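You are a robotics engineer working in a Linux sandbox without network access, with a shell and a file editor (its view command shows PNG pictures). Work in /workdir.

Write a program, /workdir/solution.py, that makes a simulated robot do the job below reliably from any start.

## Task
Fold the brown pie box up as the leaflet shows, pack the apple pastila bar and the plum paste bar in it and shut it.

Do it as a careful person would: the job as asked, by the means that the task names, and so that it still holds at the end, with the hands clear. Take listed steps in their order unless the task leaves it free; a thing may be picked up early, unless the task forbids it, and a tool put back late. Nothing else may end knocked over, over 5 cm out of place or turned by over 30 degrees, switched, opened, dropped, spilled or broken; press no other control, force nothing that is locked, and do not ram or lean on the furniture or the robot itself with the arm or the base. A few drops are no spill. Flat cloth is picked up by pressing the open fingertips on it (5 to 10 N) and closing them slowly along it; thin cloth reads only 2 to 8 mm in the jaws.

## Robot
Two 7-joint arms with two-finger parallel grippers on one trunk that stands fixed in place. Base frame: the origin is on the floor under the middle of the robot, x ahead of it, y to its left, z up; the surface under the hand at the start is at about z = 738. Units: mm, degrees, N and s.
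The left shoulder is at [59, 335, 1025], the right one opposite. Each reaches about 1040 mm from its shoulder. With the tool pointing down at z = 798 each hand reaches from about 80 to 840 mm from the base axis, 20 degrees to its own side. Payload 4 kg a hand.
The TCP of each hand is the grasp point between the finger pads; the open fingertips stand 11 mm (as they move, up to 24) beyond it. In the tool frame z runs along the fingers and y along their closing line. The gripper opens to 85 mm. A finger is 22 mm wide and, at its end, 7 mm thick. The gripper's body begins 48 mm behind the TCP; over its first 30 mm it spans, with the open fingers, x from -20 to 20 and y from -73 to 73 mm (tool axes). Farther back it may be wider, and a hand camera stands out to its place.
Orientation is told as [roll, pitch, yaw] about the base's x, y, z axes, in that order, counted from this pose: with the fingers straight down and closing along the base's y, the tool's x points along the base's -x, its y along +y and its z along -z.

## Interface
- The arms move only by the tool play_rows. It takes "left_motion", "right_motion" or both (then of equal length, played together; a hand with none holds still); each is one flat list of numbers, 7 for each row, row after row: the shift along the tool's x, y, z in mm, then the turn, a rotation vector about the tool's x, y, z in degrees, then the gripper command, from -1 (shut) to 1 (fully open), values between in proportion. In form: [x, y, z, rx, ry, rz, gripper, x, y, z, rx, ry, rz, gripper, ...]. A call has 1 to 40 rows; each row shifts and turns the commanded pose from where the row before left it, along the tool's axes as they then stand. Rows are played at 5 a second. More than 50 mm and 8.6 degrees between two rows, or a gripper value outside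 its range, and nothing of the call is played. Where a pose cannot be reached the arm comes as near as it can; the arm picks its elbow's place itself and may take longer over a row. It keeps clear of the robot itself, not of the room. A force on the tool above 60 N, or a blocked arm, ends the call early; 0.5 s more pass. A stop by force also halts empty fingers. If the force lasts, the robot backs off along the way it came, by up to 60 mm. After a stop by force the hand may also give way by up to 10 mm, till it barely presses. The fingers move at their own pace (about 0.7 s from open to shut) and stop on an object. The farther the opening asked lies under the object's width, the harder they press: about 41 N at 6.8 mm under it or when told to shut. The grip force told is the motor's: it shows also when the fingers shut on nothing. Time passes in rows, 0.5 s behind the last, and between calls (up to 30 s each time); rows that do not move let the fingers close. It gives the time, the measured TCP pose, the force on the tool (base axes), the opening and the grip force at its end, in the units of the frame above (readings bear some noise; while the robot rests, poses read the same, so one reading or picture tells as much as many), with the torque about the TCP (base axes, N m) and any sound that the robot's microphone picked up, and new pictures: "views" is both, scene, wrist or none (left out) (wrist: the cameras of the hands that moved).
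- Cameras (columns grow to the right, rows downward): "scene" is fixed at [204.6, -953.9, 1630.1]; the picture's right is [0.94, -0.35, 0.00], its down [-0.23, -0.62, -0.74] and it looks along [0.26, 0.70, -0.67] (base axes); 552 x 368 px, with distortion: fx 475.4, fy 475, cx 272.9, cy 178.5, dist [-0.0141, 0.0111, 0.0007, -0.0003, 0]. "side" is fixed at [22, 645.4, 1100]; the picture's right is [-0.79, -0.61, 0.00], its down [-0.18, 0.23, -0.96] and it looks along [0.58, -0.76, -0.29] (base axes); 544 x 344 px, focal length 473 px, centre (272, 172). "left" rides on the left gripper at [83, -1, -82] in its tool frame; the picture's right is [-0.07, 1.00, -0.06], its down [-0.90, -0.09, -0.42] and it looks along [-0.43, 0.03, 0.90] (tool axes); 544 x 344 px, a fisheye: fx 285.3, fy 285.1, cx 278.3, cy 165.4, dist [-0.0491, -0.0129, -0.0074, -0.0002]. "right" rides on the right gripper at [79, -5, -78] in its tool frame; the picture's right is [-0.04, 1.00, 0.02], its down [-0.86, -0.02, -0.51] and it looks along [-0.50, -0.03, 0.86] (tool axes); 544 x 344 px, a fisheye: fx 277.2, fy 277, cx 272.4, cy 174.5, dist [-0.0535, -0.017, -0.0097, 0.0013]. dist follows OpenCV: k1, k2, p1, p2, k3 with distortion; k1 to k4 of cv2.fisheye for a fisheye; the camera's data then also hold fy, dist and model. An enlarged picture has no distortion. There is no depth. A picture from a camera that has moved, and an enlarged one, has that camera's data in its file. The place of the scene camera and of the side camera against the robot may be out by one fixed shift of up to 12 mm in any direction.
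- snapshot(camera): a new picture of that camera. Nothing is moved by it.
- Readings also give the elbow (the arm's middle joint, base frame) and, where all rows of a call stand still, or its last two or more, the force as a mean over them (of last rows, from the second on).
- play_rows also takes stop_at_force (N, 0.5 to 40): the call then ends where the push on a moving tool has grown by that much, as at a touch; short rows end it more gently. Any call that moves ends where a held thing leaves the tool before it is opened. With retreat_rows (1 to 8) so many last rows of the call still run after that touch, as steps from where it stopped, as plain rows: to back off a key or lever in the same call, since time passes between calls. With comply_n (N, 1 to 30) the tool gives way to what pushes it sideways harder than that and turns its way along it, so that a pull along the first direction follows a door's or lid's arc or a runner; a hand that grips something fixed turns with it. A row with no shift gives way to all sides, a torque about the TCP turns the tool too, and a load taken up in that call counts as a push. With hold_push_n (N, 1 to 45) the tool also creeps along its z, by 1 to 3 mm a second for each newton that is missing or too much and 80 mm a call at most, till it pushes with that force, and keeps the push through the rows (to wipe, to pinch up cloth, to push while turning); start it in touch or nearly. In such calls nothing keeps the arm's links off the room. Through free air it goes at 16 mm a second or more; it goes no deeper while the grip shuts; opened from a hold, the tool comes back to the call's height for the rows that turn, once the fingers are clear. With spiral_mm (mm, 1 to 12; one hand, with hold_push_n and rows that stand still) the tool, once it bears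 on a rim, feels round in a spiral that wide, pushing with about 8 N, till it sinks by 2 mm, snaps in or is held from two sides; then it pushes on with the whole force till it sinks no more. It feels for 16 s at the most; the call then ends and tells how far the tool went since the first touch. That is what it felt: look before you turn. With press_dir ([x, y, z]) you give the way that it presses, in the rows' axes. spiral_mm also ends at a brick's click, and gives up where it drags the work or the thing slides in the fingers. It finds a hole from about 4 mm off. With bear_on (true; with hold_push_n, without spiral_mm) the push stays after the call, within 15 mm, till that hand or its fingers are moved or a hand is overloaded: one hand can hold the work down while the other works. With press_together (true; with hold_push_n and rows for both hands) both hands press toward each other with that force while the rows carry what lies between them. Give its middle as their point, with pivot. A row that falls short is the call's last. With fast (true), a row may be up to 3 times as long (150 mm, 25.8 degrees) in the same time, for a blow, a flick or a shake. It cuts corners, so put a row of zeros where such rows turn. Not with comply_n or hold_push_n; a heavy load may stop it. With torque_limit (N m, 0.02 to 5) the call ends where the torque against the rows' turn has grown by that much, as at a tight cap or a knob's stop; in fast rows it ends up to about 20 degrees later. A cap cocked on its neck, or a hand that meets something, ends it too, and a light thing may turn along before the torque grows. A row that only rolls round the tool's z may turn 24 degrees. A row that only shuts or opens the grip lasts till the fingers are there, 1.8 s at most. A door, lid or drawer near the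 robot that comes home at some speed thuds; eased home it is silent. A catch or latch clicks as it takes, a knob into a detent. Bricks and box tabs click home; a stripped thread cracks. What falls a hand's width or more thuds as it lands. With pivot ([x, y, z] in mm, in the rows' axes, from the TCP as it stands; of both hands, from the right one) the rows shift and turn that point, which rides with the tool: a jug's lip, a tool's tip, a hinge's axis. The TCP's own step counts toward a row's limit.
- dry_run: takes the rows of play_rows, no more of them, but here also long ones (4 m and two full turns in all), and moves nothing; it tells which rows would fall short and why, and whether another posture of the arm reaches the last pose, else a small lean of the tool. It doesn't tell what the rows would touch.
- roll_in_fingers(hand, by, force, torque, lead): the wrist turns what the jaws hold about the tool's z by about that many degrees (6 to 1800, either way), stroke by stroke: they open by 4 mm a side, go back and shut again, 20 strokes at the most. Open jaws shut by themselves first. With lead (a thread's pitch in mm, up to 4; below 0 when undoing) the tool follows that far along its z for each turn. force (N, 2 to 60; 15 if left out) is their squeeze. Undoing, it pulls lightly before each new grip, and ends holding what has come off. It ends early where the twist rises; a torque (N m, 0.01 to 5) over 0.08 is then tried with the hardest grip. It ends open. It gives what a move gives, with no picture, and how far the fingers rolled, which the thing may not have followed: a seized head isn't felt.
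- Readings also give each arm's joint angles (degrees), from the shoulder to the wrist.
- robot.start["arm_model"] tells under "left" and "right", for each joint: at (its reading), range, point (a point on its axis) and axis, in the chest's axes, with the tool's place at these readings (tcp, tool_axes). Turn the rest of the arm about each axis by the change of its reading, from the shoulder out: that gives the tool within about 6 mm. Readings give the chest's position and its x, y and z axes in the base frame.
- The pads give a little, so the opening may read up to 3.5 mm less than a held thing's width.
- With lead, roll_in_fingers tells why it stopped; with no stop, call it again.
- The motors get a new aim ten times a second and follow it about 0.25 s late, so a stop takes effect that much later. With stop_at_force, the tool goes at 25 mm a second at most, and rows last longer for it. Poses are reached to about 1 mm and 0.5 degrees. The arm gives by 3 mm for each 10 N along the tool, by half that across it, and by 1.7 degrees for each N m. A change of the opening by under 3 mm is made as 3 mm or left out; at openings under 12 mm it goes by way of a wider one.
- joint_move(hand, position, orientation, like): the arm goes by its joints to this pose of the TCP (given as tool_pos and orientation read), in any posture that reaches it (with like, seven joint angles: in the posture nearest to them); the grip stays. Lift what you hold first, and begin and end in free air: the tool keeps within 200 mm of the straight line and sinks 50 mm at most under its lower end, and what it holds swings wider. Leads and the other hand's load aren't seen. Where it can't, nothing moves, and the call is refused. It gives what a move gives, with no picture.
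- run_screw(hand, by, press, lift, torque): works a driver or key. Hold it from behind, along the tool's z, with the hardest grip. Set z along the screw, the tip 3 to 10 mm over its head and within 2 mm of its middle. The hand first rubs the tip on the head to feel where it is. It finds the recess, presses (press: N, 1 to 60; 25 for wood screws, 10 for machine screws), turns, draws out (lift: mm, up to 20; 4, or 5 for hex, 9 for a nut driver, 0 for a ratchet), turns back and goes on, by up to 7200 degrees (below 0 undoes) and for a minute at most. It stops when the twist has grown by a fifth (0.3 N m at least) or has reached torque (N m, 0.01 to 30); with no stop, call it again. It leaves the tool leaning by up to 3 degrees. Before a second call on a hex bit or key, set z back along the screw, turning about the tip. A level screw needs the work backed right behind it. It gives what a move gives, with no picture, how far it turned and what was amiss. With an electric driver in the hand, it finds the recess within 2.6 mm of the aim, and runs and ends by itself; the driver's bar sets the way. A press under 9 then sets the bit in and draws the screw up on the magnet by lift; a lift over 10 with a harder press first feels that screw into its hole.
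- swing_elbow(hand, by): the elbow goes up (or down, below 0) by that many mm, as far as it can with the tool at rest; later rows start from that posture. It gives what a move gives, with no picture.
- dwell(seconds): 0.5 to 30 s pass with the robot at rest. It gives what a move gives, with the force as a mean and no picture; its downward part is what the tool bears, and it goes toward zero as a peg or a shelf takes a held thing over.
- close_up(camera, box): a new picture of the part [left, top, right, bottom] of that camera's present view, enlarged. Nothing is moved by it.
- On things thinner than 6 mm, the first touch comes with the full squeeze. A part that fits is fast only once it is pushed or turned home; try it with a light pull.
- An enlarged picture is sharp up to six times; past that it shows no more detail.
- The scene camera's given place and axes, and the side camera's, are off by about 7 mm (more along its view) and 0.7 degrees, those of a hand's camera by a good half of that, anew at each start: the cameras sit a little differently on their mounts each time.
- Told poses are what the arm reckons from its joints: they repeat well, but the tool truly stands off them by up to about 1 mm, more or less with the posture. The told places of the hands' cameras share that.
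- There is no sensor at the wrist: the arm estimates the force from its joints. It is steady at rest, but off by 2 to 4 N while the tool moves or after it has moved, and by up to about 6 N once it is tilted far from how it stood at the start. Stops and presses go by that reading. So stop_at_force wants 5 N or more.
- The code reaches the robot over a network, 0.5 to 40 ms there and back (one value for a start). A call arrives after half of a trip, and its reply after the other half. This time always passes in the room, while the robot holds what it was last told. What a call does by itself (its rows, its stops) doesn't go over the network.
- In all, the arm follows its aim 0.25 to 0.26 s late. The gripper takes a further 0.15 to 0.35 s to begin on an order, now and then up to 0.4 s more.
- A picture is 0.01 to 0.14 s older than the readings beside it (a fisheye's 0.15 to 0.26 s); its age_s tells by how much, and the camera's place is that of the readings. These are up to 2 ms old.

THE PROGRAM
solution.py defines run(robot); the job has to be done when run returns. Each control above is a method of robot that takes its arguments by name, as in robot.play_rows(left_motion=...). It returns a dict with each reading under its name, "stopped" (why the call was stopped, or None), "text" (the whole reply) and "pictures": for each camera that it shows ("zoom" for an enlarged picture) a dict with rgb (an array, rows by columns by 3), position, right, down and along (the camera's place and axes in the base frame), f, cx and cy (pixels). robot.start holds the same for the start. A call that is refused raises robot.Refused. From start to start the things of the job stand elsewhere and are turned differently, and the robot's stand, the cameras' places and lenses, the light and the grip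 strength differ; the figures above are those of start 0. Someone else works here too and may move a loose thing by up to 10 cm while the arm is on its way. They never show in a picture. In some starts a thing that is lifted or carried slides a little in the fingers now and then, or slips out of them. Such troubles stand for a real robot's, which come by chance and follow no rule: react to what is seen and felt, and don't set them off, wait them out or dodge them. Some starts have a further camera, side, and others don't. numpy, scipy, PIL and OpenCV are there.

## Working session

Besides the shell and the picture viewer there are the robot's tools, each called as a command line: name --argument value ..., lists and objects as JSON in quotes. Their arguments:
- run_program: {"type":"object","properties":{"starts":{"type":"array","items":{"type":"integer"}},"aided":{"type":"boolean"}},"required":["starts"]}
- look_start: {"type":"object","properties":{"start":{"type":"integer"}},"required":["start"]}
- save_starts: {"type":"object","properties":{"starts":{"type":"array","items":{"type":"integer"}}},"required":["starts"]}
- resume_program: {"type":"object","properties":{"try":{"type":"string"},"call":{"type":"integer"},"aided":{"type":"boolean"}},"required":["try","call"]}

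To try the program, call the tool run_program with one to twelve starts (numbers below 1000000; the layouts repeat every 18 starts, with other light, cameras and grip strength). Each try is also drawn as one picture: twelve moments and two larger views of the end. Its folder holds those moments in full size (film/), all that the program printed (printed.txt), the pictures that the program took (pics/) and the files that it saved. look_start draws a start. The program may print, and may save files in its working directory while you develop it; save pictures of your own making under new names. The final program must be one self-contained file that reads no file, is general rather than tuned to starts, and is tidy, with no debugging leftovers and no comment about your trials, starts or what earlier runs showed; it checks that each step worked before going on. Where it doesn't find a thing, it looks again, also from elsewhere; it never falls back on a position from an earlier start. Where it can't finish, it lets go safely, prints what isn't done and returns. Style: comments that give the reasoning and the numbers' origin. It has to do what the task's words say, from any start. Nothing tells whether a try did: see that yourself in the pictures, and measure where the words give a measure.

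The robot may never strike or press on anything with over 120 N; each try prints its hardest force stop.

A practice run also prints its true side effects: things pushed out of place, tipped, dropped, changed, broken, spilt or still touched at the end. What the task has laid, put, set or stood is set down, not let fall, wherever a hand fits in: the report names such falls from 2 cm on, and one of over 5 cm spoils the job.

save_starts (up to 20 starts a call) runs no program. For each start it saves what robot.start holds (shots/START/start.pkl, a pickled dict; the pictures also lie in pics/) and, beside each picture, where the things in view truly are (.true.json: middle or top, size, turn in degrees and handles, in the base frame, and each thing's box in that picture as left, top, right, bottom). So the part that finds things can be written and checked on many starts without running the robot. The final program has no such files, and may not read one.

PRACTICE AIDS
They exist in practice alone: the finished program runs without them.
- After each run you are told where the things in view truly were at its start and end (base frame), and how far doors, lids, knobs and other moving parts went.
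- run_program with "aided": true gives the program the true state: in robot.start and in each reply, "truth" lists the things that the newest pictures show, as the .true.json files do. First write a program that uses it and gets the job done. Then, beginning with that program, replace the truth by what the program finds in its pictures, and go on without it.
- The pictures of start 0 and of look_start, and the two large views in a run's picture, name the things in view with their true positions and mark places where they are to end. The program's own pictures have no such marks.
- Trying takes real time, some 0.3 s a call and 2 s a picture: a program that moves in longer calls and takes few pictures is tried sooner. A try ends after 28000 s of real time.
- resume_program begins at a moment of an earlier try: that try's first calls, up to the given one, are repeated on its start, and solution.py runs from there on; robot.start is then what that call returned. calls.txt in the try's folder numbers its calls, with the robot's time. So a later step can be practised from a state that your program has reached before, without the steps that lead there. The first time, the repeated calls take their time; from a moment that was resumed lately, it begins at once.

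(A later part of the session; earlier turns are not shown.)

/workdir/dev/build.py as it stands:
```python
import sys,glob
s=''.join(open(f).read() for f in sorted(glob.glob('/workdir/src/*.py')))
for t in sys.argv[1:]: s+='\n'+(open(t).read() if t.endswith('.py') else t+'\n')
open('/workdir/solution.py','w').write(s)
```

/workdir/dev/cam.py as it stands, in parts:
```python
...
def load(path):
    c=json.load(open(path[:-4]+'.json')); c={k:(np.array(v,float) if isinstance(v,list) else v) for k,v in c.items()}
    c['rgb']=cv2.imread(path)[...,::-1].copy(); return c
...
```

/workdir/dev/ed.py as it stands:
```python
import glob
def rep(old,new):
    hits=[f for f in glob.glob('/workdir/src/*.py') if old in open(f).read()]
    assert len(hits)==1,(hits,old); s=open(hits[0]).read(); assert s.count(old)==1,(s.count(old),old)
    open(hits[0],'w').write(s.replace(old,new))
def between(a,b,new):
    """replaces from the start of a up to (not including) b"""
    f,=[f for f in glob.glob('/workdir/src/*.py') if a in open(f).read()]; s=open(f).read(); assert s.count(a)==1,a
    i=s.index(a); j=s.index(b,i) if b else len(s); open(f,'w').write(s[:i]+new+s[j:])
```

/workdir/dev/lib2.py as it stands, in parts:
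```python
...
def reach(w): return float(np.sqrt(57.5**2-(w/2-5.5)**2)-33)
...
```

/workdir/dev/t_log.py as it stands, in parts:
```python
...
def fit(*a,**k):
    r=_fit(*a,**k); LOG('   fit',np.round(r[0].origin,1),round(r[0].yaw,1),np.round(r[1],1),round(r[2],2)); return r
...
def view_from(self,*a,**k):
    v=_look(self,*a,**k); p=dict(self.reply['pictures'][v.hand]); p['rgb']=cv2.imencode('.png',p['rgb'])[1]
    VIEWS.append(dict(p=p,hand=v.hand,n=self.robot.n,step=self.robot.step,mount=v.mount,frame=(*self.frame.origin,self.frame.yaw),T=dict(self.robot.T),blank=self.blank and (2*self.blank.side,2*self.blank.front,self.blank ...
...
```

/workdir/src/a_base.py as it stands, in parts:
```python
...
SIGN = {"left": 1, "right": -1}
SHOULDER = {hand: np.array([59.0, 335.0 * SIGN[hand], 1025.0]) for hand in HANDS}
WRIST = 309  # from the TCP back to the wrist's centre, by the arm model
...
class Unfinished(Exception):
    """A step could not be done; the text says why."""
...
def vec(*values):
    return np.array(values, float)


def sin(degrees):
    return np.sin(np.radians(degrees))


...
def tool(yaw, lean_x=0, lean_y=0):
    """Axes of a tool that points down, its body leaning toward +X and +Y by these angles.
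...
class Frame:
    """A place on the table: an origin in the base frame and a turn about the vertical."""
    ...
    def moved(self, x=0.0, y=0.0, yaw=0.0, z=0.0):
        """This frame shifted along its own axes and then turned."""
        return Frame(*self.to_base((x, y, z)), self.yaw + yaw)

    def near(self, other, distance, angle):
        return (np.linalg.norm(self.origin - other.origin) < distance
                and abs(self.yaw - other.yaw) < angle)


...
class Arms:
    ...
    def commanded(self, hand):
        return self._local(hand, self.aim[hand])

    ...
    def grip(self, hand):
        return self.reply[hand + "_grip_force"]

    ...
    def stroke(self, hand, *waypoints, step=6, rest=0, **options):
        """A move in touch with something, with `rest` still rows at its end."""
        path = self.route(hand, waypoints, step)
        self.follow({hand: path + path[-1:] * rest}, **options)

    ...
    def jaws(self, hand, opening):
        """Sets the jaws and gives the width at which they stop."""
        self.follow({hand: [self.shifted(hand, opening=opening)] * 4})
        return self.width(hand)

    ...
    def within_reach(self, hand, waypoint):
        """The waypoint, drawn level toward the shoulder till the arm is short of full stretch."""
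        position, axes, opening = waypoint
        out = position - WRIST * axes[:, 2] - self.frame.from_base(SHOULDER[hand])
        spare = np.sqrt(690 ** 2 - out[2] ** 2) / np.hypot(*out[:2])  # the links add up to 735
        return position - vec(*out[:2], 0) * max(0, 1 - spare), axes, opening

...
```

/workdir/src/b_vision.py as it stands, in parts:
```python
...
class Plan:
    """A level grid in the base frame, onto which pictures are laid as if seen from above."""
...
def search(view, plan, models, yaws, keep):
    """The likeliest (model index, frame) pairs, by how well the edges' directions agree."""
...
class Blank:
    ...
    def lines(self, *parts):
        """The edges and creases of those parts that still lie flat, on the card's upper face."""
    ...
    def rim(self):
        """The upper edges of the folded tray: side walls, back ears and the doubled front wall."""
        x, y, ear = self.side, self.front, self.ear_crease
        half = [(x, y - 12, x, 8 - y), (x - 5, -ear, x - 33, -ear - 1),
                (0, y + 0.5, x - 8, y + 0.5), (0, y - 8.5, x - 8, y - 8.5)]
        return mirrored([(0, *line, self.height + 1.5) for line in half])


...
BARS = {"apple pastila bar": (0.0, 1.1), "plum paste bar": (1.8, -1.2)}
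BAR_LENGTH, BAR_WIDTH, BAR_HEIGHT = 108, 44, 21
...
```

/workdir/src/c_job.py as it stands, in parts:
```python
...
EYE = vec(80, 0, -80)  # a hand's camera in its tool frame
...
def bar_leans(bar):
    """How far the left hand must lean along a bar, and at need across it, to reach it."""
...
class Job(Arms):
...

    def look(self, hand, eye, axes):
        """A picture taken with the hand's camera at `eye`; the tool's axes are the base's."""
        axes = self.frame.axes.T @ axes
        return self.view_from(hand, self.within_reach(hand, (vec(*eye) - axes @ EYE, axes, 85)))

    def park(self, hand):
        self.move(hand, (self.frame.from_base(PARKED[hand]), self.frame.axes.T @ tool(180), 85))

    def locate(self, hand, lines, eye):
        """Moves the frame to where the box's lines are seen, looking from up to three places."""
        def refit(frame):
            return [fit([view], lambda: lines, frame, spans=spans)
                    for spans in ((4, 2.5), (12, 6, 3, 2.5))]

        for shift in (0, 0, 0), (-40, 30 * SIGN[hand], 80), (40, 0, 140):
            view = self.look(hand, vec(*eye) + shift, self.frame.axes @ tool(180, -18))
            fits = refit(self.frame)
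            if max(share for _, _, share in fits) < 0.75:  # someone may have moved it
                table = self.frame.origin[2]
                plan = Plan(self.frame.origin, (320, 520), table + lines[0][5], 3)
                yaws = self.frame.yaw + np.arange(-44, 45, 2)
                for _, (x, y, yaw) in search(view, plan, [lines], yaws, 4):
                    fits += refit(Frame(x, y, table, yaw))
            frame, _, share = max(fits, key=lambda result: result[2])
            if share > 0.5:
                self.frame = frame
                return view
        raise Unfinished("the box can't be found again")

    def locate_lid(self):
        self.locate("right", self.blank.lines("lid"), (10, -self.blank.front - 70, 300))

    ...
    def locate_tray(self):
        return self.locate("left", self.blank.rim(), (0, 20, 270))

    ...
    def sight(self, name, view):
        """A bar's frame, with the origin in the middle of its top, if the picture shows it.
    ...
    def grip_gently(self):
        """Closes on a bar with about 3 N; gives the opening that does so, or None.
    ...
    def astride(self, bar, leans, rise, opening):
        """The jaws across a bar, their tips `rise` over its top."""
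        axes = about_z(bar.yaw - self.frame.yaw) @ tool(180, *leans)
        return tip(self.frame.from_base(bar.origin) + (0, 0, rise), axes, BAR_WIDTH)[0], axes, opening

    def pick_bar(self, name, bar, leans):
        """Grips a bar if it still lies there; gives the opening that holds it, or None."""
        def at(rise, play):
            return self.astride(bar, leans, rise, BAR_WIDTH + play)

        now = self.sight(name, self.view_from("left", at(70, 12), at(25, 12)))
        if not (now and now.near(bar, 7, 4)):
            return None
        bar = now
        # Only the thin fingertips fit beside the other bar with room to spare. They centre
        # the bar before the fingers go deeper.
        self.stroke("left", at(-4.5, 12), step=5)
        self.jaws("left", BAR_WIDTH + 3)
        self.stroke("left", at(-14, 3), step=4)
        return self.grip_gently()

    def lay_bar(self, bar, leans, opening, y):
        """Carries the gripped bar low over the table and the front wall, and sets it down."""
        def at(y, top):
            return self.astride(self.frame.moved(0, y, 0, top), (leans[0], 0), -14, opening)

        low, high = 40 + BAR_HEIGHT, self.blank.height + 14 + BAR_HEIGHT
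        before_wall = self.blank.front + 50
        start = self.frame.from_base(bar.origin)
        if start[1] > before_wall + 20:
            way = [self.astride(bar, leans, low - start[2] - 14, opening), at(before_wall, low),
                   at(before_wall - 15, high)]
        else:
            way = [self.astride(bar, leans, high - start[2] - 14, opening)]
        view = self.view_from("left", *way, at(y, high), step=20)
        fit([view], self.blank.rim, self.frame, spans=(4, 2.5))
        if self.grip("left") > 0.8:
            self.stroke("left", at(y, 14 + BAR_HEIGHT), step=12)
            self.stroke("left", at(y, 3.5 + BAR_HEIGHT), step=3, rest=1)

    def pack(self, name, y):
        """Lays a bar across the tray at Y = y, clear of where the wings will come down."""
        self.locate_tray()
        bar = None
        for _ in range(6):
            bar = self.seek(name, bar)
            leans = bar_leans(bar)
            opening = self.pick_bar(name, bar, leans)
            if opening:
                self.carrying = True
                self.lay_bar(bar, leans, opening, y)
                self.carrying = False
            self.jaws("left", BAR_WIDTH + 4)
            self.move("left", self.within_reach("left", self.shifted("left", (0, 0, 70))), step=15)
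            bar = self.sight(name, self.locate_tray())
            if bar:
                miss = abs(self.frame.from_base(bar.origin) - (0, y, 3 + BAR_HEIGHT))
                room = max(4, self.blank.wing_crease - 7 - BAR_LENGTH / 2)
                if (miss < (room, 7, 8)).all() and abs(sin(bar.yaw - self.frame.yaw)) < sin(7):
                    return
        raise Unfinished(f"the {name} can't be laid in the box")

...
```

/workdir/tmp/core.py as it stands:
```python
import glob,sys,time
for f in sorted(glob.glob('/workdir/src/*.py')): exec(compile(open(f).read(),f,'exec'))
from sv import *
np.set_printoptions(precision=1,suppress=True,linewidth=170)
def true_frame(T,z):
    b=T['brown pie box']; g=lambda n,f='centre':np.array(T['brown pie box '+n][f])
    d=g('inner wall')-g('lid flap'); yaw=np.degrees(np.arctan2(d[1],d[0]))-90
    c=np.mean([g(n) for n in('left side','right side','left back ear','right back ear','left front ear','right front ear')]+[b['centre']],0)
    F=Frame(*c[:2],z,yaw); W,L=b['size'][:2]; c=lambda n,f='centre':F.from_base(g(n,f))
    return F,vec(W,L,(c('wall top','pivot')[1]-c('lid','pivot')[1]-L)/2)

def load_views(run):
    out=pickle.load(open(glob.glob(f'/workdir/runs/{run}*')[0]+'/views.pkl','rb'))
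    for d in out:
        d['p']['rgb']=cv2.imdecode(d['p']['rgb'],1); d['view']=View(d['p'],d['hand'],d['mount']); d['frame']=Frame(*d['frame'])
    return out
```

```bash
cd /workdir/tmp; ls ../shots; cat sv.py | head -30; cat > t7.py <<'EOF'
from core import *
import json
for s in sorted(map(int,[p.split('/')[-1] for p in glob.glob('/workdir/shots/*')])):
    T={}
    for f in glob.glob(f'/workdir/shots/{s}/**/*.true.json',recursive=True):
        j=json.load(open(f)); j=j if isinstance(j,list) else j['things']
        for t in j: T[t['name']]=t
    o=[]
    for n in BARS:
        if n not in T: continue
        t=T[n]; c=vec(*t['centre'])+(0,0,10); out=c-SHOULDER['left']; m=(np.degrees(np.arctan2(out[1],out[0]))*3-10)/4
        b=Frame(*c,(t['yaw']-m+90)%180+m-90); o.append(f"{c[:2].round()} {b.yaw:.0f} {[int(x) for x in bar_leans(b)]} {np.round(t['size'],1)} t{t.get('tilt')}")
    print(s,s%18,*o)
EOF
python3 t7.py
```

```text
0
1
10
1006
11
12
13
14
15
16
17
18
19
2
20
22
23
24
25
3
34
4
5
52
6
7
8
9
import pickle,glob,numpy as np,cv2
S={int(f.split('start')[1].split('/')[0]):pickle.load(open(f,'rb')) for f in sorted(glob.glob('/workdir/runs/04[56]*/survey.pkl'))}
def sheet(ims,cols,name='m'):
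    ims=list(ims)
    while len(ims)%cols: ims.append(ims[0]*0)
    cv2.imwrite(f'/workdir/tmp/{name}.png',np.vstack([np.hstack(ims[i:i+cols]) for i in range(0,len(ims),cols)])[...,::-1])
0 0 [536. 229.] 19 [-12, 0] [108.  44.  21.] t0 [516. 316.] 11 [-12, 0] [108.  44.  21.] t0
1 1 [727. 136.] 58 [-12, 0] [108.  44.  21.] t0 [769.  91.] 56 [-22, 6] [108.  44.  21.] t0
2 2 [515. 112.] -18 [-12, 0] [108.  44.  21.] t0 [530. 178.] -5 [-12, 0] [108.  44.  21.] t0
3 3 [686. 161.] 30 [-12, 0] [108.  44.  21.] t0 [645. 226.] 55 [-12, 0] [108.  44.  21.] t0
4 4 [569. 233.] 64 [-12, 0] [108.  44.  21.] t0 [617. 182.] 73 [-12, 0] [108.  44.  21.] t0
5 5 [655. 350.] 13 [-12, 0] [108.  44.  21.] t0 [593. 422.] 43 [-12, 0] [108.  44.  21.] t0
6 6 [410.  18.] -79 [-12, 0] [108.  44.  21.] t0 [493.  55.] -77 [-12, 0] [108.  44.  21.] t0
7 7 [504.  49.] -105 [-12, 0] [108.  44.  21.] t0 [583.  68.] -106 [-12, 0] [108.  44.  21.] t0
8 8 [575.  62.] -10 [-12, 0] [108.  44.  21.] t0 [577.  -4.] -4 [-12, 0] [108.  44.  21.] t0
9 9 [591. 150.] -55 [-12, 0] [108.  44.  21.] t0 [558.  79.] -57 [-12, 0] [108.  44.  21.] t0
10 10 [437. 100.] -96 [-12, 0] [108.  44.  21.] t0 [523. 112.] -83 [-12, 0] [108.  44.  21.] t0
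11 11 [596. 134.] -102 [-12, 0] [108.  44.  21.] t0 [671. 180.] -92 [-12, 0] [108.  44.  21.] t0
12 12 [510. 108.] 39 [-12, 0] [108.  44.  21.] t0 [471. 164.] 43 [-12, 0] [108.  44.  21.] t0
13 13 [453. 117.] -24 [-12, 0] [108.  44.  21.] t0 [504. 201.] -17 [-12, 0] [108.  44.  21.] t0
14 14 [591. 164.] -10 [-12, 0] [108.  44.  21.] t0 [569. 105.] -9 [-12, 0] [108.  44.  21.] t0
15 15 [565.  52.] -23 [-12, 0] [108.  44.  21.] t0 [605. 100.] -28 [-12, 0] [108.  44.  21.] t0
16 16 [498. 128.] -13 [-12, 0] [108.  44.  21.] t0 [519. 204.] -10 [-12, 0] [108.  44.  21.] t0
17 17 [585. 302.] -85 [-12, 0] [108.  44.  21.] t0 [529. 240.] -85 [-12, 0] [108.  44.  21.] t0
18 0 [536. 229.] 19 [-12, 0] [108.  44.  21.] t0 [516. 316.] 11 [-12, 0] [108.  44.  21.] t0
19 1 [727. 136.] 58 [-12, 0] [108.  44.  21.] t0 [769.  92.] 56 [-22, 6] [108.  44.  21.] t0
20 2 [515. 112.] -18 [-12, 0] [108.  44.  21.] t0 [530. 178.] -5 [-12, 0] [108.  44.  21.] t0
22 4 [569. 233.] 64 [-12, 0] [108.  44.  21.] t0 [617. 182.] 73 [-12, 0] [108.  44.  21.] t0
23 5 [655. 350.] 13 [-12, 0] [108.  44.  21.] t0 [593. 422.] 43 [-12, 0] [108.  44.  21.] t0
24 6 [410.  18.] -79 [-12, 0] [108.  44.  21.] t0 [493.  55.] -77 [-12, 0] [108.  44.  21.] t0
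25 7 [504.  49.] -105 [-12, 0] [108.  44.  21.] t0 [583.  68.] -106 [-12, 0] [108.  44.  21.] t0
34 16 [498. 128.] -13 [-12, 0] [108.  44.  21.] t0 [519. 204.] -10 [-12, 0] [108.  44.  21.] t0
52 16 [498. 128.] -13 [-12, 0] [108.  44.  21.] t0 [519. 204.] -10 [-12, 0] [108.  44.  21.] t0
1006 16 [498. 128.] -13 [-12, 0] [108.  44.  21.] t0 [519. 204.] -10 [-12, 0] [108.  44.  21.] t0
```

```bash
cd /workdir; PYTHONPATH=dev python3 - <<'EOF'
from ed import *
between('    def look(self, hand, eye, axes):','    def park(self','''    def look(self, hand, eye, axes):
        """A picture taken with the hand's camera at `eye`; the tool's axes are the base's."""
        axes = self.frame.axes.T @ axes
        waypoint = vec(*eye) - axes @ EYE, axes, self.opening[hand] if self.carrying else 85
        return self.view_from(hand, self.within_reach(hand, waypoint))

''')
between('    def locate(self, hand, lines, eye):','    def locate_lid','''    def match(self, view, lines):
        """Moves the frame to where a picture shows the box's lines; says whether it shows them."""
        def refit(frame):
            return [fit([view], lambda: lines, frame, spans=spans)
                    for spans in ((4, 2.5), (12, 6, 3, 2.5))]

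        fits = refit(self.frame)
        if max(share for _, _, share in fits) < 0.75:  # someone may have moved it
            table = self.frame.origin[2]
            plan = Plan(self.frame.origin, (320, 520), table + lines[0][5], 3)
            yaws = self.frame.yaw + np.arange(-44, 45, 2)
            for _, (x, y, yaw) in search(view, plan, [lines], yaws, 4):
                fits += refit(Frame(x, y, table, yaw))
        frame, _, share = max(fits, key=lambda result: result[2])
        if share > 0.5:
            self.frame = frame
        return share > 0.5

    def locate(self, hand, lines, eye):
        """Finds the box again, looking from up to three places; gives the picture that shows it."""
        for shift in (0, 0, 0), (-40, 30 * SIGN[hand], 80), (40, 0, 140):
            view = self.look(hand, vec(*eye) + shift, self.frame.axes @ tool(180, -18))
            if self.match(view, lines):
                return view
        raise Unfinished("the box can't be found again")

''')
between('    def pick_bar(self, name, bar, leans):','    def pack(self, name, y):','''    def pick_bar(self, name, bar, leans):
        """Grips a bar if it still lies there; gives the opening that holds it, or None."""
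        def at(rise, play):
            return self.astride(bar, leans, rise, BAR_WIDTH + play)

        now = self.sight(name, self.view_from("left", at(70, 12), at(25, 12)))
        if not (now and now.near(bar, 7, 4)):
            return None
        bar = now
        # Only the thin fingertips fit beside the other bar with room to spare. They centre
        # the bar before the fingers go deeper.
        self.stroke("left", at(-4.5, 12), step=5)
        self.jaws("left", BAR_WIDTH + 3)
        self.stroke("left", at(-14, 3), step=4)
        if leans[1]:
            # Jaws that lean across the bar meet only its edges. They swing upright about the
            # wrist, which draws the bar into reach.
            bar, leans = bar.moved(y=WRIST * sin(leans[1])), (leans[0], 0)
            self.stroke("left", at(-14, 3), step=4, rest=1)
        return self.grip_gently()

    def lay_bar(self, lean, opening, y):
        """Carries the gripped bar low over the table and the front wall, and sets it down."""
        def at(y, z):
            """The bar across the tray's middle line, with its underside at the height z."""
            return self.astride(self.frame.moved(y=y, z=z + BAR_HEIGHT), (lean, 0), -14, opening)

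        def raised(z):
            return vec(*start[:2], at(0, z)[0][2]), axes, opening

        start, axes, _ = self.commanded("left")
        before_wall, low, high = self.blank.front + 50, 40, self.blank.height + 14
        if start[1] > before_wall + 20:
            way = [raised(low), at(before_wall, low), at(before_wall - 15, high)]
        else:
            way = [raised(high)]
        if not self.match(self.view_from("left", *way, at(y, high), step=20), self.blank.rim()):
            self.locate_tray()
        if self.grip("left") > 0.8:  # it is still in the jaws
            self.stroke("left", at(y, high), at(y, 14), step=12)
            self.stroke("left", at(y, 3.5), step=3, rest=1)

''')
rep('self.lay_bar(bar, leans, opening, y)','self.lay_bar(leans[0], opening, y)')
EOF
python3 dev/build.py dev/t_log.py
```

```text
(no output)
```

run_program --starts '[19,8,10,11,12,13,14,15,16,17]' --aided true

```text
start 19: the program ran to its end; ended at 703 s after 236 calls; force stops 0; side effects: none; picture: runs/059_start19/film.png
truly, at the start (base frame, mm): brown pie box middle [605.0, -243.0, 743.0], turned 147.0 degrees; apple pastila bar middle [727.0, 136.0, 762.0], turned -122.0 degrees; brown pie box inside top [604.0, -245.0, 744.0], turned 147.0 degrees; plum paste bar middle [769.0, 92.0, 762.0], turned -124.0 degrees; brown pie box back wall middle [547.0, -333.0, 743.0], turned to -0.0 degrees (shut 90.0, open 0.0); brown pie box right back ear middle [467.0, -280.0, 743.0], turned to 0.0 degrees (shut 90.0, open 0.0); brown pie box lid middle [491.0, -418.0, 743.0], turned to 0.0 degrees (shut 90.0, open 0.0); brown pie box left back ear middle [627.0, -385.0, 743.0], turned to 0.0 degrees (shut 90.0, open 0.0); brown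 pie box right lid wing middle [418.0, -374.0, 743.0], turned to 0.0 degrees (shut 90.0, open 0.0); brown pie box left lid wing middle [560.0, -467.0, 743.0], turned to 0.0 degrees (shut 90.0, open 0.0); brown pie box right side middle [526.0, -191.0, 743.0], turned to -0.0 degrees (shut 90.0, open 0.0); brown pie box left side middle [685.0, -296.0, 743.0], turned to -0.0 degrees (shut 90.0, open 0.0); brown pie box lid flap middle [437.0, -499.0, 743.0], turned to 0.0 degrees (shut 90.0, open 0.0); sweets board middle [745.0, 119.0, 748.0], turned -31.0 degrees; brown pie box front wall middle [664.0, -154.0, 743.0], turned to -0.0 degrees (shut 90.0, open 0.0); brown pie box right front ear middle [584.0, -103.0, 743.0], turned to -0.0 degrees (shut 90.0, open 0.0)
truly, at the end (base frame, mm): brown pie box middle [567.0, -133.0, 743.0], turned 170.0 degrees; apple pastila bar middle [575.0, -90.0, 755.0], turned 170.0 degrees; brown pie box inside top [566.0, -135.0, 744.0], turned 170.0 degrees; plum paste bar middle [564.0, -153.0, 755.0], turned 170.0 degrees; brown pie box right back ear middle [510.0, -203.0, 768.0], turned to 89.4 degrees (shut 90.0, open 0.0); brown pie box back wall middle [552.0, -215.0, 768.0], turned to 87.5 degrees (shut 90.0, open 0.0); brown pie box left back ear middle [595.0, -219.0, 768.0], turned to 89.4 degrees (shut 90.0, open 0.0); orange t-shirt middle [646.0, -748.0, 773.0], its own corners (two of the hem, then the upper outer ends) [[647.0, -827.0, 743.0], [642.0, -755.0, 743.0], [747.0, -703.0, 743.0], [567.0, -799.0, 743.0]], the middle of its top edge [672.0, -665.0, 746.0], 21% lying open; brown pie box lid middle [565.0, -140.0, 791.0], turned to 93.2 degrees (shut 90.0, open 0.0); brown pie box right lid wing middle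 [502.0, -126.0, 773.0], turned to 94.4 degrees (shut 90.0, open 0.0)
truly, parts that move: brown pie box back wall turns from 90 (shut) to 0 (open) degrees: -0 at the start, -2 to 90.5 on the way, 87.5 at the end; brown pie box right back ear turns from 90 (shut) to 0 (open) degrees: 0 at the start, -78.9 to 150.6 on the way, 89.4 at the end; brown pie box lid turns from 90 (shut) to 0 (open) degrees: 0 at the start, -2.5 to 93.2 on the way, 93.2 at the end; brown pie box left back ear turns from 90 (shut) to 0 (open) degrees: 0 at the start, -75.6 to 149.4 on the way, 89.4 at the end; brown pie box right lid wing turns from 90 (shut) to 0 (open) degrees: 0 at the start, 0 to 172 on the way, 94.4 at the end; brown pie box left lid wing turns from 90 (shut) to 0 (open) degrees: 0 at the start, -0.2 to 172 on the way, 93.8 at the end; brown pie box right side turns from 90 (shut) to 0 (open) degrees: -0 at the start, -0 to 161.3 on the way, 89.6 at the end; brown pie box left side turns from 90 (shut) to 0 (open) degrees: -0 at the start, -0 to 160.3 on the way, 89.6 at the end
gap 0.2; WLH[141 164 50]; @[576 -232 -12]; ns87 fs86 nfe-39 ffe-35 nbe-39 fbe-35; nfe87 ffe87 nbe88 fbe87; fw31 wt33; fw90 wt75 iw106; fs90 wt93 iw87; @[566 -135 -10]; bw84 nw56 fwg56 flap54; bw0 nw95 fwg94; bw41 lid7; bw88 lid93 flap86; DONE

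start 8: the program ran to its end; ended at 679 s after 231 calls; force stops 0; side effects: none; picture: runs/059_start8/film.png
truly, at the start (base frame, mm): brown pie box middle [518.0, -302.0, 733.0], turned 167.0 degrees; apple pastila bar middle [575.0, 62.0, 751.0], turned 170.0 degrees; brown pie box inside top [517.0, -304.0, 734.0], turned 167.0 degrees; plum paste bar middle [577.0, -4.0, 751.0], turned -4.0 degrees; brown pie box left back ear middle [599.0, -423.0, 733.0], turned to 0.0 degrees (shut 90.0, open 0.0); brown pie box back wall middle [495.0, -399.0, 733.0], turned to -0.0 degrees (shut 90.0, open 0.0); brown pie box left lid wing middle [566.0, -515.0, 733.0], turned to 0.0 degrees (shut 90.0, open 0.0); brown pie box left side middle [621.0, -326.0, 733.0], turned to -0.0 degrees (shut 90.0, open 0.0); brown pie box lid middle [474.0, -491.0, 733.0], turned to 0.0 degrees (shut 90.0, open 0.0); pie box leaflet middle [803.0, -320.0, 864.0], turned -80.0 degrees; brown pie box right back ear middle [392.0, -375.0, 733.0], turned to 0.0 degrees (shut 90.0, open 0.0); brown pie box right lid wing middle [381.0, -472.0, 733.0], turned to 0.0 degrees (shut 90.0, open 0.0); brown pie box lid flap middle [454.0, -578.0, 733.0], turned to 0.0 degrees (shut 90.0, open 0.0); brown pie box right side middle [414.0, -278.0, 733.0], turned to -0.0 degrees (shut 90.0, open 0.0); brown pie box left front ear middle [643.0, -229.0, 733.0], turned to -0.0 degrees (shut 90.0, open 0.0); brown pie box front wall middle [540.0, -206.0, 733.0], turned to -0.0 degrees (shut 90.0, open 0.0)
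truly, at the end (base frame, mm): brown pie box middle [518.0, -197.0, 733.0], turned 166.0 degrees; apple pastila bar middle [528.0, -163.0, 745.0], turned 164.0 degrees; brown pie box inside top [518.0, -199.0, 734.0], turned 166.0 degrees; plum paste bar middle [505.0, -219.0, 745.0], turned -14.0 degrees; brown pie box back wall middle [500.0, -269.0, 759.0], turned to 87.6 degrees (shut 90.0, open 0.0); brown pie box right back ear middle [452.0, -252.0, 759.0], turned to 89.5 degrees (shut 90.0, open 0.0); brown pie box left back ear middle [550.0, -277.0, 759.0], turned to 89.5 degrees (shut 90.0, open 0.0); brown pie box lid middle [516.0, -204.0, 784.0], turned to 93.3 degrees (shut 90.0, open 0.0); orange t-shirt middle [528.0, -750.0, 763.0], its own corners (two of the hem, then the upper outer ends) [[526.0, -829.0, 733.0], [524.0, -757.0, 733.0], [631.0, -710.0, 732.0], [447.0, -798.0, 732.0]], the middle of its top edge [558.0, -669.0, 736.0], 21% lying open; brown pie box right lid wing middle [445.0, -183.0, 764.0], turned to 94.0 degrees (shut 90.0, open 0.0); brown pie box left lid wing middle [589.0, -219.0, 764.0], turned to 94.0 degrees (shut 90.0, open 0.0); brown pie box right side middle [441.0, -177.0, 759.0], turned to 89.8 degrees (shut 90.0, open 0.0); brown pie box left side middle [596.0, -217.0, 759.0], turned to 89.8 degrees (shut 90.0, open 0.0); brown pie box wall top middle [535.0, -129.0, 785.0], turned to 91.7 degrees (shut 90.0, open 0.0); brown pie box lid flap middle [533.0, -137.0, 761.0], turned to 86.4 degrees (shut 90.0, open 0.0)
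truly, parts that move: brown pie box left back ear turns from 90 (shut) to 0 (open) degrees: 0 at the start, -78.6 to 150.2 on the way, 89.5 at the end; brown pie box back wall turns from 90 (shut) to 0 (open) degrees: -0 at the start, -1.5 to 90.5 on the way, 87.6 at the end; brown pie box left lid wing turns from 90 (shut) to 0 (open) degrees: 0 at the start, 0 to 172 on the way, 94 at the end; brown pie box left side turns from 90 (shut) to 0 (open) degrees: -0 at the start, -0 to 161.1 on the way, 89.8 at the end; brown pie box lid turns from 90 (shut) to 0 (open) degrees: 0 at the start, -1.8 to 93.3 on the way, 93.3 at the end; brown pie box right back ear turns from 90 (shut) to 0 (open) degrees: 0 at the start, -78.9 to 150.1 on the way, 89.5 at the end; brown pie box right lid wing turns from 90 (shut) to 0 (open) degrees: 0 at the start, -0.1 to 172 on the way, 94 at the end; brown pie box lid flap turns from 90 (shut) to 0 (open) degrees: 0 at the start, -0.5 to 105.6 on the way, 86.4 at the end
gap 0.1; WLH[160 146 53]; @[511 -273 -11]; ns88 fs87 nfe-39 ffe-38 nbe-40 fbe-38; nfe87 ffe87 nbe87 fbe87; fw31 wt32 iw5; fs90 fw90 wt70 iw110; wt94 iw86; @[516 -204 -14]; bw35 nw56 fwg56 flap54; bw3 nw94 fwg94; bw42 lid6; bw88 lid93 flap86; DONE

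start 10: the program ran to its end; ended at 711 s after 235 calls; force stops 0; side effects: none; picture: runs/059_start10/film.png
truly, at the start (base frame, mm): brown pie box middle [566.0, -242.0, 739.0], turned -169.0 degrees; apple pastila bar middle [437.0, 100.0, 756.0], turned 84.0 degrees; brown pie box inside top [566.0, -244.0, 740.0], turned -169.0 degrees; plum paste bar middle [523.0, 112.0, 756.0], turned 97.0 degrees; brown pie box back wall middle [586.0, -346.0, 739.0], turned to -0.0 degrees (shut 90.0, open 0.0); brown pie box right back ear middle [477.0, -365.0, 739.0], turned to 0.0 degrees (shut 90.0, open 0.0); brown pie box lid middle [605.0, -445.0, 739.0], turned to 0.0 degrees (shut 90.0, open 0.0); brown pie box right side middle [457.0, -264.0, 739.0], turned to -0.0 degrees (shut 90.0, open 0.0); brown pie box right lid wing middle [508.0, -467.0, 739.0], turned to 0.0 degrees (shut 90.0, open 0.0); brown pie box left back ear middle [694.0, -322.0, 739.0], turned to 0.0 degrees (shut 90.0, open 0.0); brown pie box left side middle [675.0, -221.0, 739.0], turned to -0.0 degrees (shut 90.0, open 0.0); brown pie box left lid wing middle [704.0, -429.0, 739.0], turned to 0.0 degrees (shut 90.0, open 0.0); sweets board middle [486.0, 105.0, 743.0], turned 173.0 degrees; brown pie box front wall middle [545.0, -139.0, 739.0], turned to -0.0 degrees (shut 90.0, open 0.0); brown pie box lid flap middle [624.0, -539.0, 739.0], turned to 0.0 degrees (shut 90.0, open 0.0); brown pie box right front ear middle [437.0, -161.0, 739.0], turned to -0.0 degrees (shut 90.0, open 0.0)
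truly, at the end (base frame, mm): brown pie box middle [571.0, -125.0, 739.0], turned 168.0 degrees; apple pastila bar middle [579.0, -87.0, 751.0], turned 168.0 degrees; brown pie box inside top [570.0, -127.0, 740.0], turned 168.0 degrees; plum paste bar middle [567.0, -146.0, 751.0], turned 168.0 degrees; brown pie box right back ear middle [504.0, -187.0, 768.0], turned to 89.5 degrees (shut 90.0, open 0.0); sweets board middle [486.0, 105.0, 743.0], turned 173.0 degrees; brown pie box back wall middle [555.0, -201.0, 768.0], turned to 87.9 degrees (shut 90.0, open 0.0); orange t-shirt middle [665.0, -699.0, 769.0], its own corners (two of the hem, then the upper outer ends) [[676.0, -778.0, 739.0], [661.0, -706.0, 739.0], [759.0, -642.0, 739.0], [592.0, -760.0, 739.0]], the middle of its top edge [680.0, -614.0, 742.0], 21% lying open; brown pie box left back ear middle [607.0, -208.0, 768.0], turned to 89.5 degrees (shut 90.0, open 0.0); brown pie box lid middle [569.0, -132.0, 795.0], turned to 93.2 degrees (shut 90.0, open 0.0)
truly, parts that move: brown pie box back wall turns from 90 (shut) to 0 (open) degrees: -0 at the start, -2 to 90.4 on the way, 87.9 at the end; brown pie box right back ear turns from 90 (shut) to 0 (open) degrees: 0 at the start, -78.9 to 150.6 on the way, 89.5 at the end; brown pie box lid turns from 90 (shut) to 0 (open) degrees: 0 at the start, -1.4 to 93.2 on the way, 93.2 at the end; brown pie box right side turns from 90 (shut) to 0 (open) degrees: -0 at the start, -0 to 161.8 on the way, 89.9 at the end; brown pie box right lid wing turns from 90 (shut) to 0 (open) degrees: 0 at the start, -0.6 to 172 on the way, 94.8 at the end; brown pie box left back ear turns from 90 (shut) to 0 (open) degrees: 0 at the start, -77.9 to 149.8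 on the way, 89.5 at the end; brown pie box left side turns from 90 (shut) to 0 (open) degrees: -0 at the start, -0 to 161.1 on the way, 89.8 at the end; brown pie box left lid wing turns from 90 (shut) to 0 (open) degrees: 0 at the start, 0 to 172 on the way, 94.4 at the end
gap -1.0; WLH[164 154 57]; @[554 -208 -10]; ns88 fs86 nfe-40 ffe-37 nbe-40 fbe-37; nfe87 ffe87 nbe87 fbe87; fw31 wt28 iw9; fs90 fw90 wt70 iw110; wt95 iw86; @[570 -134 -11]; bw86 nw56 fwg56 flap54; bw0 nw95 fwg95; bw41 lid8; bw88 lid93 flap87; DONE

start 11: the program ran to its end; ended at 676 s after 222 calls; force stops 0; side effects: none; picture: runs/059_start11/film.png
truly, at the start (base frame, mm): brown pie box middle [439.0, -225.0, 738.0], turned 171.0 degrees; apple pastila bar middle [596.0, 134.0, 755.0], turned -102.0 degrees; brown pie box inside top [439.0, -226.0, 739.0], turned 171.0 degrees; plum paste bar middle [671.0, 180.0, 755.0], turned 88.0 degrees; brown pie box left side middle [544.0, -242.0, 738.0], turned to -0.0 degrees (shut 90.0, open 0.0); brown pie box back wall middle [423.0, -323.0, 738.0], turned to -0.0 degrees (shut 90.0, open 0.0); brown pie box left back ear middle [528.0, -337.0, 738.0], turned to 0.0 degrees (shut 90.0, open 0.0); brown pie box front wall middle [455.0, -126.0, 738.0], turned to -0.0 degrees (shut 90.0, open 0.0); brown pie box left front ear middle [559.0, -145.0, 738.0], turned to -0.0 degrees (shut 90.0, open 0.0); brown pie box right side middle [334.0, -208.0, 738.0], turned to -0.0 degrees (shut 90.0, open 0.0); brown pie box wall top middle [460.0, -95.0, 738.0], turned to -0.0 degrees (shut 90.0, open 0.0); brown pie box right back ear middle [319.0, -303.0, 738.0], turned to 0.0 degrees (shut 90.0, open 0.0); brown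 pie box lid middle [408.0, -416.0, 738.0], turned to -0.0 degrees (shut 90.0, open 0.0); brown pie box left lid wing middle [501.0, -434.0, 738.0], turned to 0.0 degrees (shut 90.0, open 0.0); brown pie box inner wall middle [465.0, -64.0, 738.0], turned to -0.0 degrees (shut 90.0, open 0.0); brown pie box right front ear middle [350.0, -111.0, 738.0], turned to -0.0 degrees (shut 90.0, open 0.0)
truly, at the end (base frame, mm): brown pie box middle [545.0, -124.0, 738.0], turned 166.0 degrees; apple pastila bar middle [552.0, -93.0, 750.0], turned -15.0 degrees; brown pie box inside top [544.0, -126.0, 739.0], turned 166.0 degrees; plum paste bar middle [538.0, -152.0, 750.0], turned 166.0 degrees; orange t-shirt middle [543.0, -716.0, 768.0], its own corners (two of the hem, then the upper outer ends) [[542.0, -795.0, 738.0], [538.0, -723.0, 738.0], [644.0, -674.0, 737.0], [462.0, -765.0, 737.0]], the middle of its top edge [571.0, -634.0, 741.0], 21% lying open; brown pie box back wall middle [528.0, -194.0, 766.0], turned to 87.8 degrees (shut 90.0, open 0.0); brown pie box right back ear middle [482.0, -179.0, 766.0], turned to 89.5 degrees (shut 90.0, open 0.0); brown pie box left back ear middle [576.0, -202.0, 766.0], turned to 89.5 degrees (shut 90.0, open 0.0); sweets board middle [633.0, 161.0, 742.0], turned -178.0 degrees; brown pie box lid middle [543.0, -131.0, 794.0], turned to 92.3 degrees (shut 90.0, open 0.0)
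truly, parts that move: brown pie box left side turns from 90 (shut) to 0 (open) degrees: -0 at the start, -0 to 161.4 on the way, 89.8 at the end; brown pie box back wall turns from 90 (shut) to 0 (open) degrees: -0 at the start, -1.6 to 90.5 on the way, 87.8 at the end; brown pie box left back ear turns from 90 (shut) to 0 (open) degrees: 0 at the start, -78.7 to 149.5 on the way, 89.5 at the end; brown pie box front wall turns from 90 (shut) to 0 (open) degrees: -0 at the start, -0.1 to 90.5 on the way, 89.5 at the end; brown pie box left front ear turns from 90 (shut) to 0 (open) degrees: -0 at the start, -78.8 to 150.3 on the way, 89.6 at the end; brown pie box right side turns from 90 (shut) to 0 (open) degrees: -0 at the start, -0 to 161.7 on the way, 89.8 at the end; brown pie box wall top turns from 90 (shut) to 0 (open) degrees: -0 at the start, -0.2 to 96.5 on the way, 84 at the end; brown pie box right back ear turns from 90 (shut) to 0 (open) degrees: 0 at the start, -78.9 to 150.3 on the way, 89.5 at the end
gap 0.9; WLH[156 142 57]; @[512 -215 -10]; ns88 fs87 nfe-40 ffe-38 nbe-40 fbe-38; nfe87 ffe87 nbe87 fbe87; fw30 wt30 iw5; fw90 wt70 iw110; wt85 iw96; @[541 -130 -14]; bw36 nw56 fwg56 flap54; bw2 nw95 fwg95; bw42 lid7; bw88 lid92 flap88; DONE

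start 12: the program ran to its end; ended at 694 s after 231 calls; force stops 0; side effects: none; picture: runs/059_start12/film.png
truly, at the start (base frame, mm): brown pie box middle [581.0, -277.0, 746.0], turned -179.0 degrees; apple pastila bar middle [510.0, 108.0, 764.0], turned -141.0 degrees; brown pie box inside top [581.0, -279.0, 748.0], turned -179.0 degrees; plum paste bar middle [471.0, 164.0, 764.0], turned 43.0 degrees; brown pie box right side middle [477.0, -280.0, 746.0], turned to -0.0 degrees (shut 90.0, open 0.0); sweets board middle [510.0, 133.0, 751.0], turned 135.0 degrees; brown pie box right back ear middle [480.0, -389.0, 746.0], turned to 0.0 degrees (shut 90.0, open 0.0); brown pie box right front ear middle [474.0, -169.0, 746.0], turned to -0.0 degrees (shut 90.0, open 0.0); brown pie box back wall middle [584.0, -387.0, 746.0], turned to -0.0 degrees (shut 90.0, open 0.0); brown pie box front wall middle [578.0, -167.0, 746.0], turned to -0.0 degrees (shut 90.0, open 0.0); brown pie box wall top middle [578.0, -138.0, 746.0], turned to 0.0 degrees (shut 90.0, open 0.0); brown pie box right lid wing middle [493.0, -497.0, 746.0], turned to 0.0 degrees (shut 90.0, open 0.0); brown pie box inner wall middle [577.0, -109.0, 746.0], turned to 0.0 degrees (shut 90.0, open 0.0); brown pie box left side middle [686.0, -274.0, 746.0], turned to -0.0 degrees (shut 90.0, open 0.0); brown pie box lid middle [587.0, -492.0, 746.0], turned to 0.0 degrees (shut 90.0, open 0.0); brown pie box left back ear middle [688.0, -384.0, 746.0], turned to 0.0 degrees (shut 90.0, open 0.0)
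truly, at the end (base frame, mm): brown pie box middle [547.0, -123.0, 746.0], turned 166.0 degrees; apple pastila bar middle [558.0, -83.0, 758.0], turned 166.0 degrees; brown pie box inside top [547.0, -125.0, 748.0], turned 166.0 degrees; plum paste bar middle [542.0, -142.0, 758.0], turned -15.0 degrees; sweets board middle [510.0, 133.0, 751.0], turned 135.0 degrees; brown pie box back wall middle [527.0, -206.0, 772.0], turned to 87.6 degrees (shut 90.0, open 0.0); brown pie box right back ear middle [479.0, -190.0, 772.0], turned to 89.5 degrees (shut 90.0, open 0.0); brown pie box left back ear middle [576.0, -214.0, 772.0], turned to 89.5 degrees (shut 90.0, open 0.0); orange t-shirt middle [635.0, -712.0, 777.0], its own corners (two of the hem, then the upper outer ends) [[646.0, -791.0, 746.0], [632.0, -719.0, 746.0], [730.0, -655.0, 746.0], [563.0, -773.0, 746.0]], the middle of its top edge [651.0, -627.0, 750.0], 21% lying open; brown pie box lid middle [546.0, -130.0, 798.0], turned to 92.3 degrees (shut 90.0, open 0.0)
truly, parts that move: brown pie box right side turns from 90 (shut) to 0 (open) degrees: -0 at the start, -0 to 161.4 on the way, 89.8 at the end; brown pie box right back ear turns from 90 (shut) to 0 (open) degrees: 0 at the start, -78.9 to 150.3 on the way, 89.5 at the end; brown pie box right front ear turns from 90 (shut) to 0 (open) degrees: -0 at the start, -78.9 to 150 on the way, 89.6 at the end; brown pie box back wall turns from 90 (shut) to 0 (open) degrees: -0 at the start, -1.8 to 90.5 on the way, 87.6 at the end; brown pie box front wall turns from 90 (shut) to 0 (open) degrees: -0 at the start, -0.6 to 90.5 on the way, 89.5 at the end; brown pie box wall top turns from 90 (shut) to 0 (open) degrees: 0 at the start, -0.2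 to 95 on the way, 92.2 at the end; brown pie box right lid wing turns from 90 (shut) to 0 (open) degrees: 0 at the start, -0.1 to 172 on the way, 94.1 at the end; brown pie box inner wall turns from 90 (shut) to 0 (open) degrees: 0 at the start, 0 to 108.7 on the way, 87 at the end
gap -0.3; WLH[157 168 52]; @[545 -217 -9]; ns87 fs86 nfe-39 ffe-37 nbe-39 fbe-37; nfe87 ffe87 nbe87 fbe87; fw29 wt32; fs90 fw90 wt70 iw108; wt95 iw86; @[546 -130 -14]; bw84 nw56 fwg56 flap54; bw1 nw94 fwg94; bw40 lid6; bw88 lid92 flap87; DONE

start 13: the program ran to its end; ended at 680 s after 228 calls; force stops 0; side effects: none; picture: runs/059_start13/film.png
truly, at the start (base frame, mm): brown pie box middle [580.0, -178.0, 732.0], turned 175.0 degrees; apple pastila bar middle [453.0, 117.0, 750.0], turned -24.0 degrees; brown pie box inside top [580.0, -180.0, 733.0], turned 175.0 degrees; plum paste bar middle [504.0, 201.0, 750.0], turned -17.0 degrees; sweets board middle [475.0, 161.0, 736.0], turned -116.0 degrees; brown pie box right back ear middle [466.0, -274.0, 732.0], turned to 0.0 degrees (shut 90.0, open 0.0); brown pie box right side middle [476.0, -168.0, 732.0], turned to -0.0 degrees (shut 90.0, open 0.0); brown pie box back wall middle [570.0, -285.0, 732.0], turned to -0.0 degrees (shut 90.0, open 0.0); brown pie box inner wall middle [595.0, -15.0, 732.0], turned to -0.0 degrees (shut 90.0, open 0.0); brown pie box right lid wing middle [467.0, -381.0, 732.0], turned to 0.0 degrees (shut 90.0, open 0.0); brown pie box wall top middle [593.0, -43.0, 732.0], turned to -0.0 degrees (shut 90.0, open 0.0); brown pie box lid middle [561.0, -386.0, 732.0], turned to 0.0 degrees (shut 90.0, open 0.0); brown pie box right front ear middle [486.0, -59.0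, 732.0], turned to -0.0 degrees (shut 90.0, open 0.0); brown pie box front wall middle [590.0, -71.0, 732.0], turned to -0.0 degrees (shut 90.0, open 0.0); brown pie box left back ear middle [674.0, -294.0, 732.0], turned to 0.0 degrees (shut 90.0, open 0.0); brown pie box left side middle [685.0, -187.0, 732.0], turned to -0.0 degrees (shut 90.0, open 0.0)
truly, at the end (base frame, mm): brown pie box middle [540.0, -122.0, 732.0], turned 166.0 degrees; apple pastila bar middle [550.0, -83.0, 744.0], turned -15.0 degrees; brown pie box inside top [540.0, -124.0, 733.0], turned 166.0 degrees; plum paste bar middle [536.0, -142.0, 744.0], turned -15.0 degrees; orange t-shirt middle [572.0, -682.0, 762.0], its own corners (two of the hem, then the upper outer ends) [[574.0, -761.0, 732.0], [568.0, -689.0, 732.0], [672.0, -636.0, 731.0], [493.0, -734.0, 731.0]], the middle of its top edge [597.0, -599.0, 735.0], 21% lying open; sweets board middle [475.0, 161.0, 736.0], turned -116.0 degrees; brown pie box back wall middle [520.0, -203.0, 757.0], turned to 87.5 degrees (shut 90.0, open 0.0); brown pie box right back ear middle [470.0, -186.0, 757.0], turned to 89.4 degrees (shut 90.0, open 0.0); brown pie box left back ear middle [571.0, -212.0, 757.0], turned to 89.4 degrees (shut 90.0, open 0.0); brown pie box lid middle [539.0, -129.0, 781.0], turned to 92.8 degrees (shut 90.0, open 0.0)
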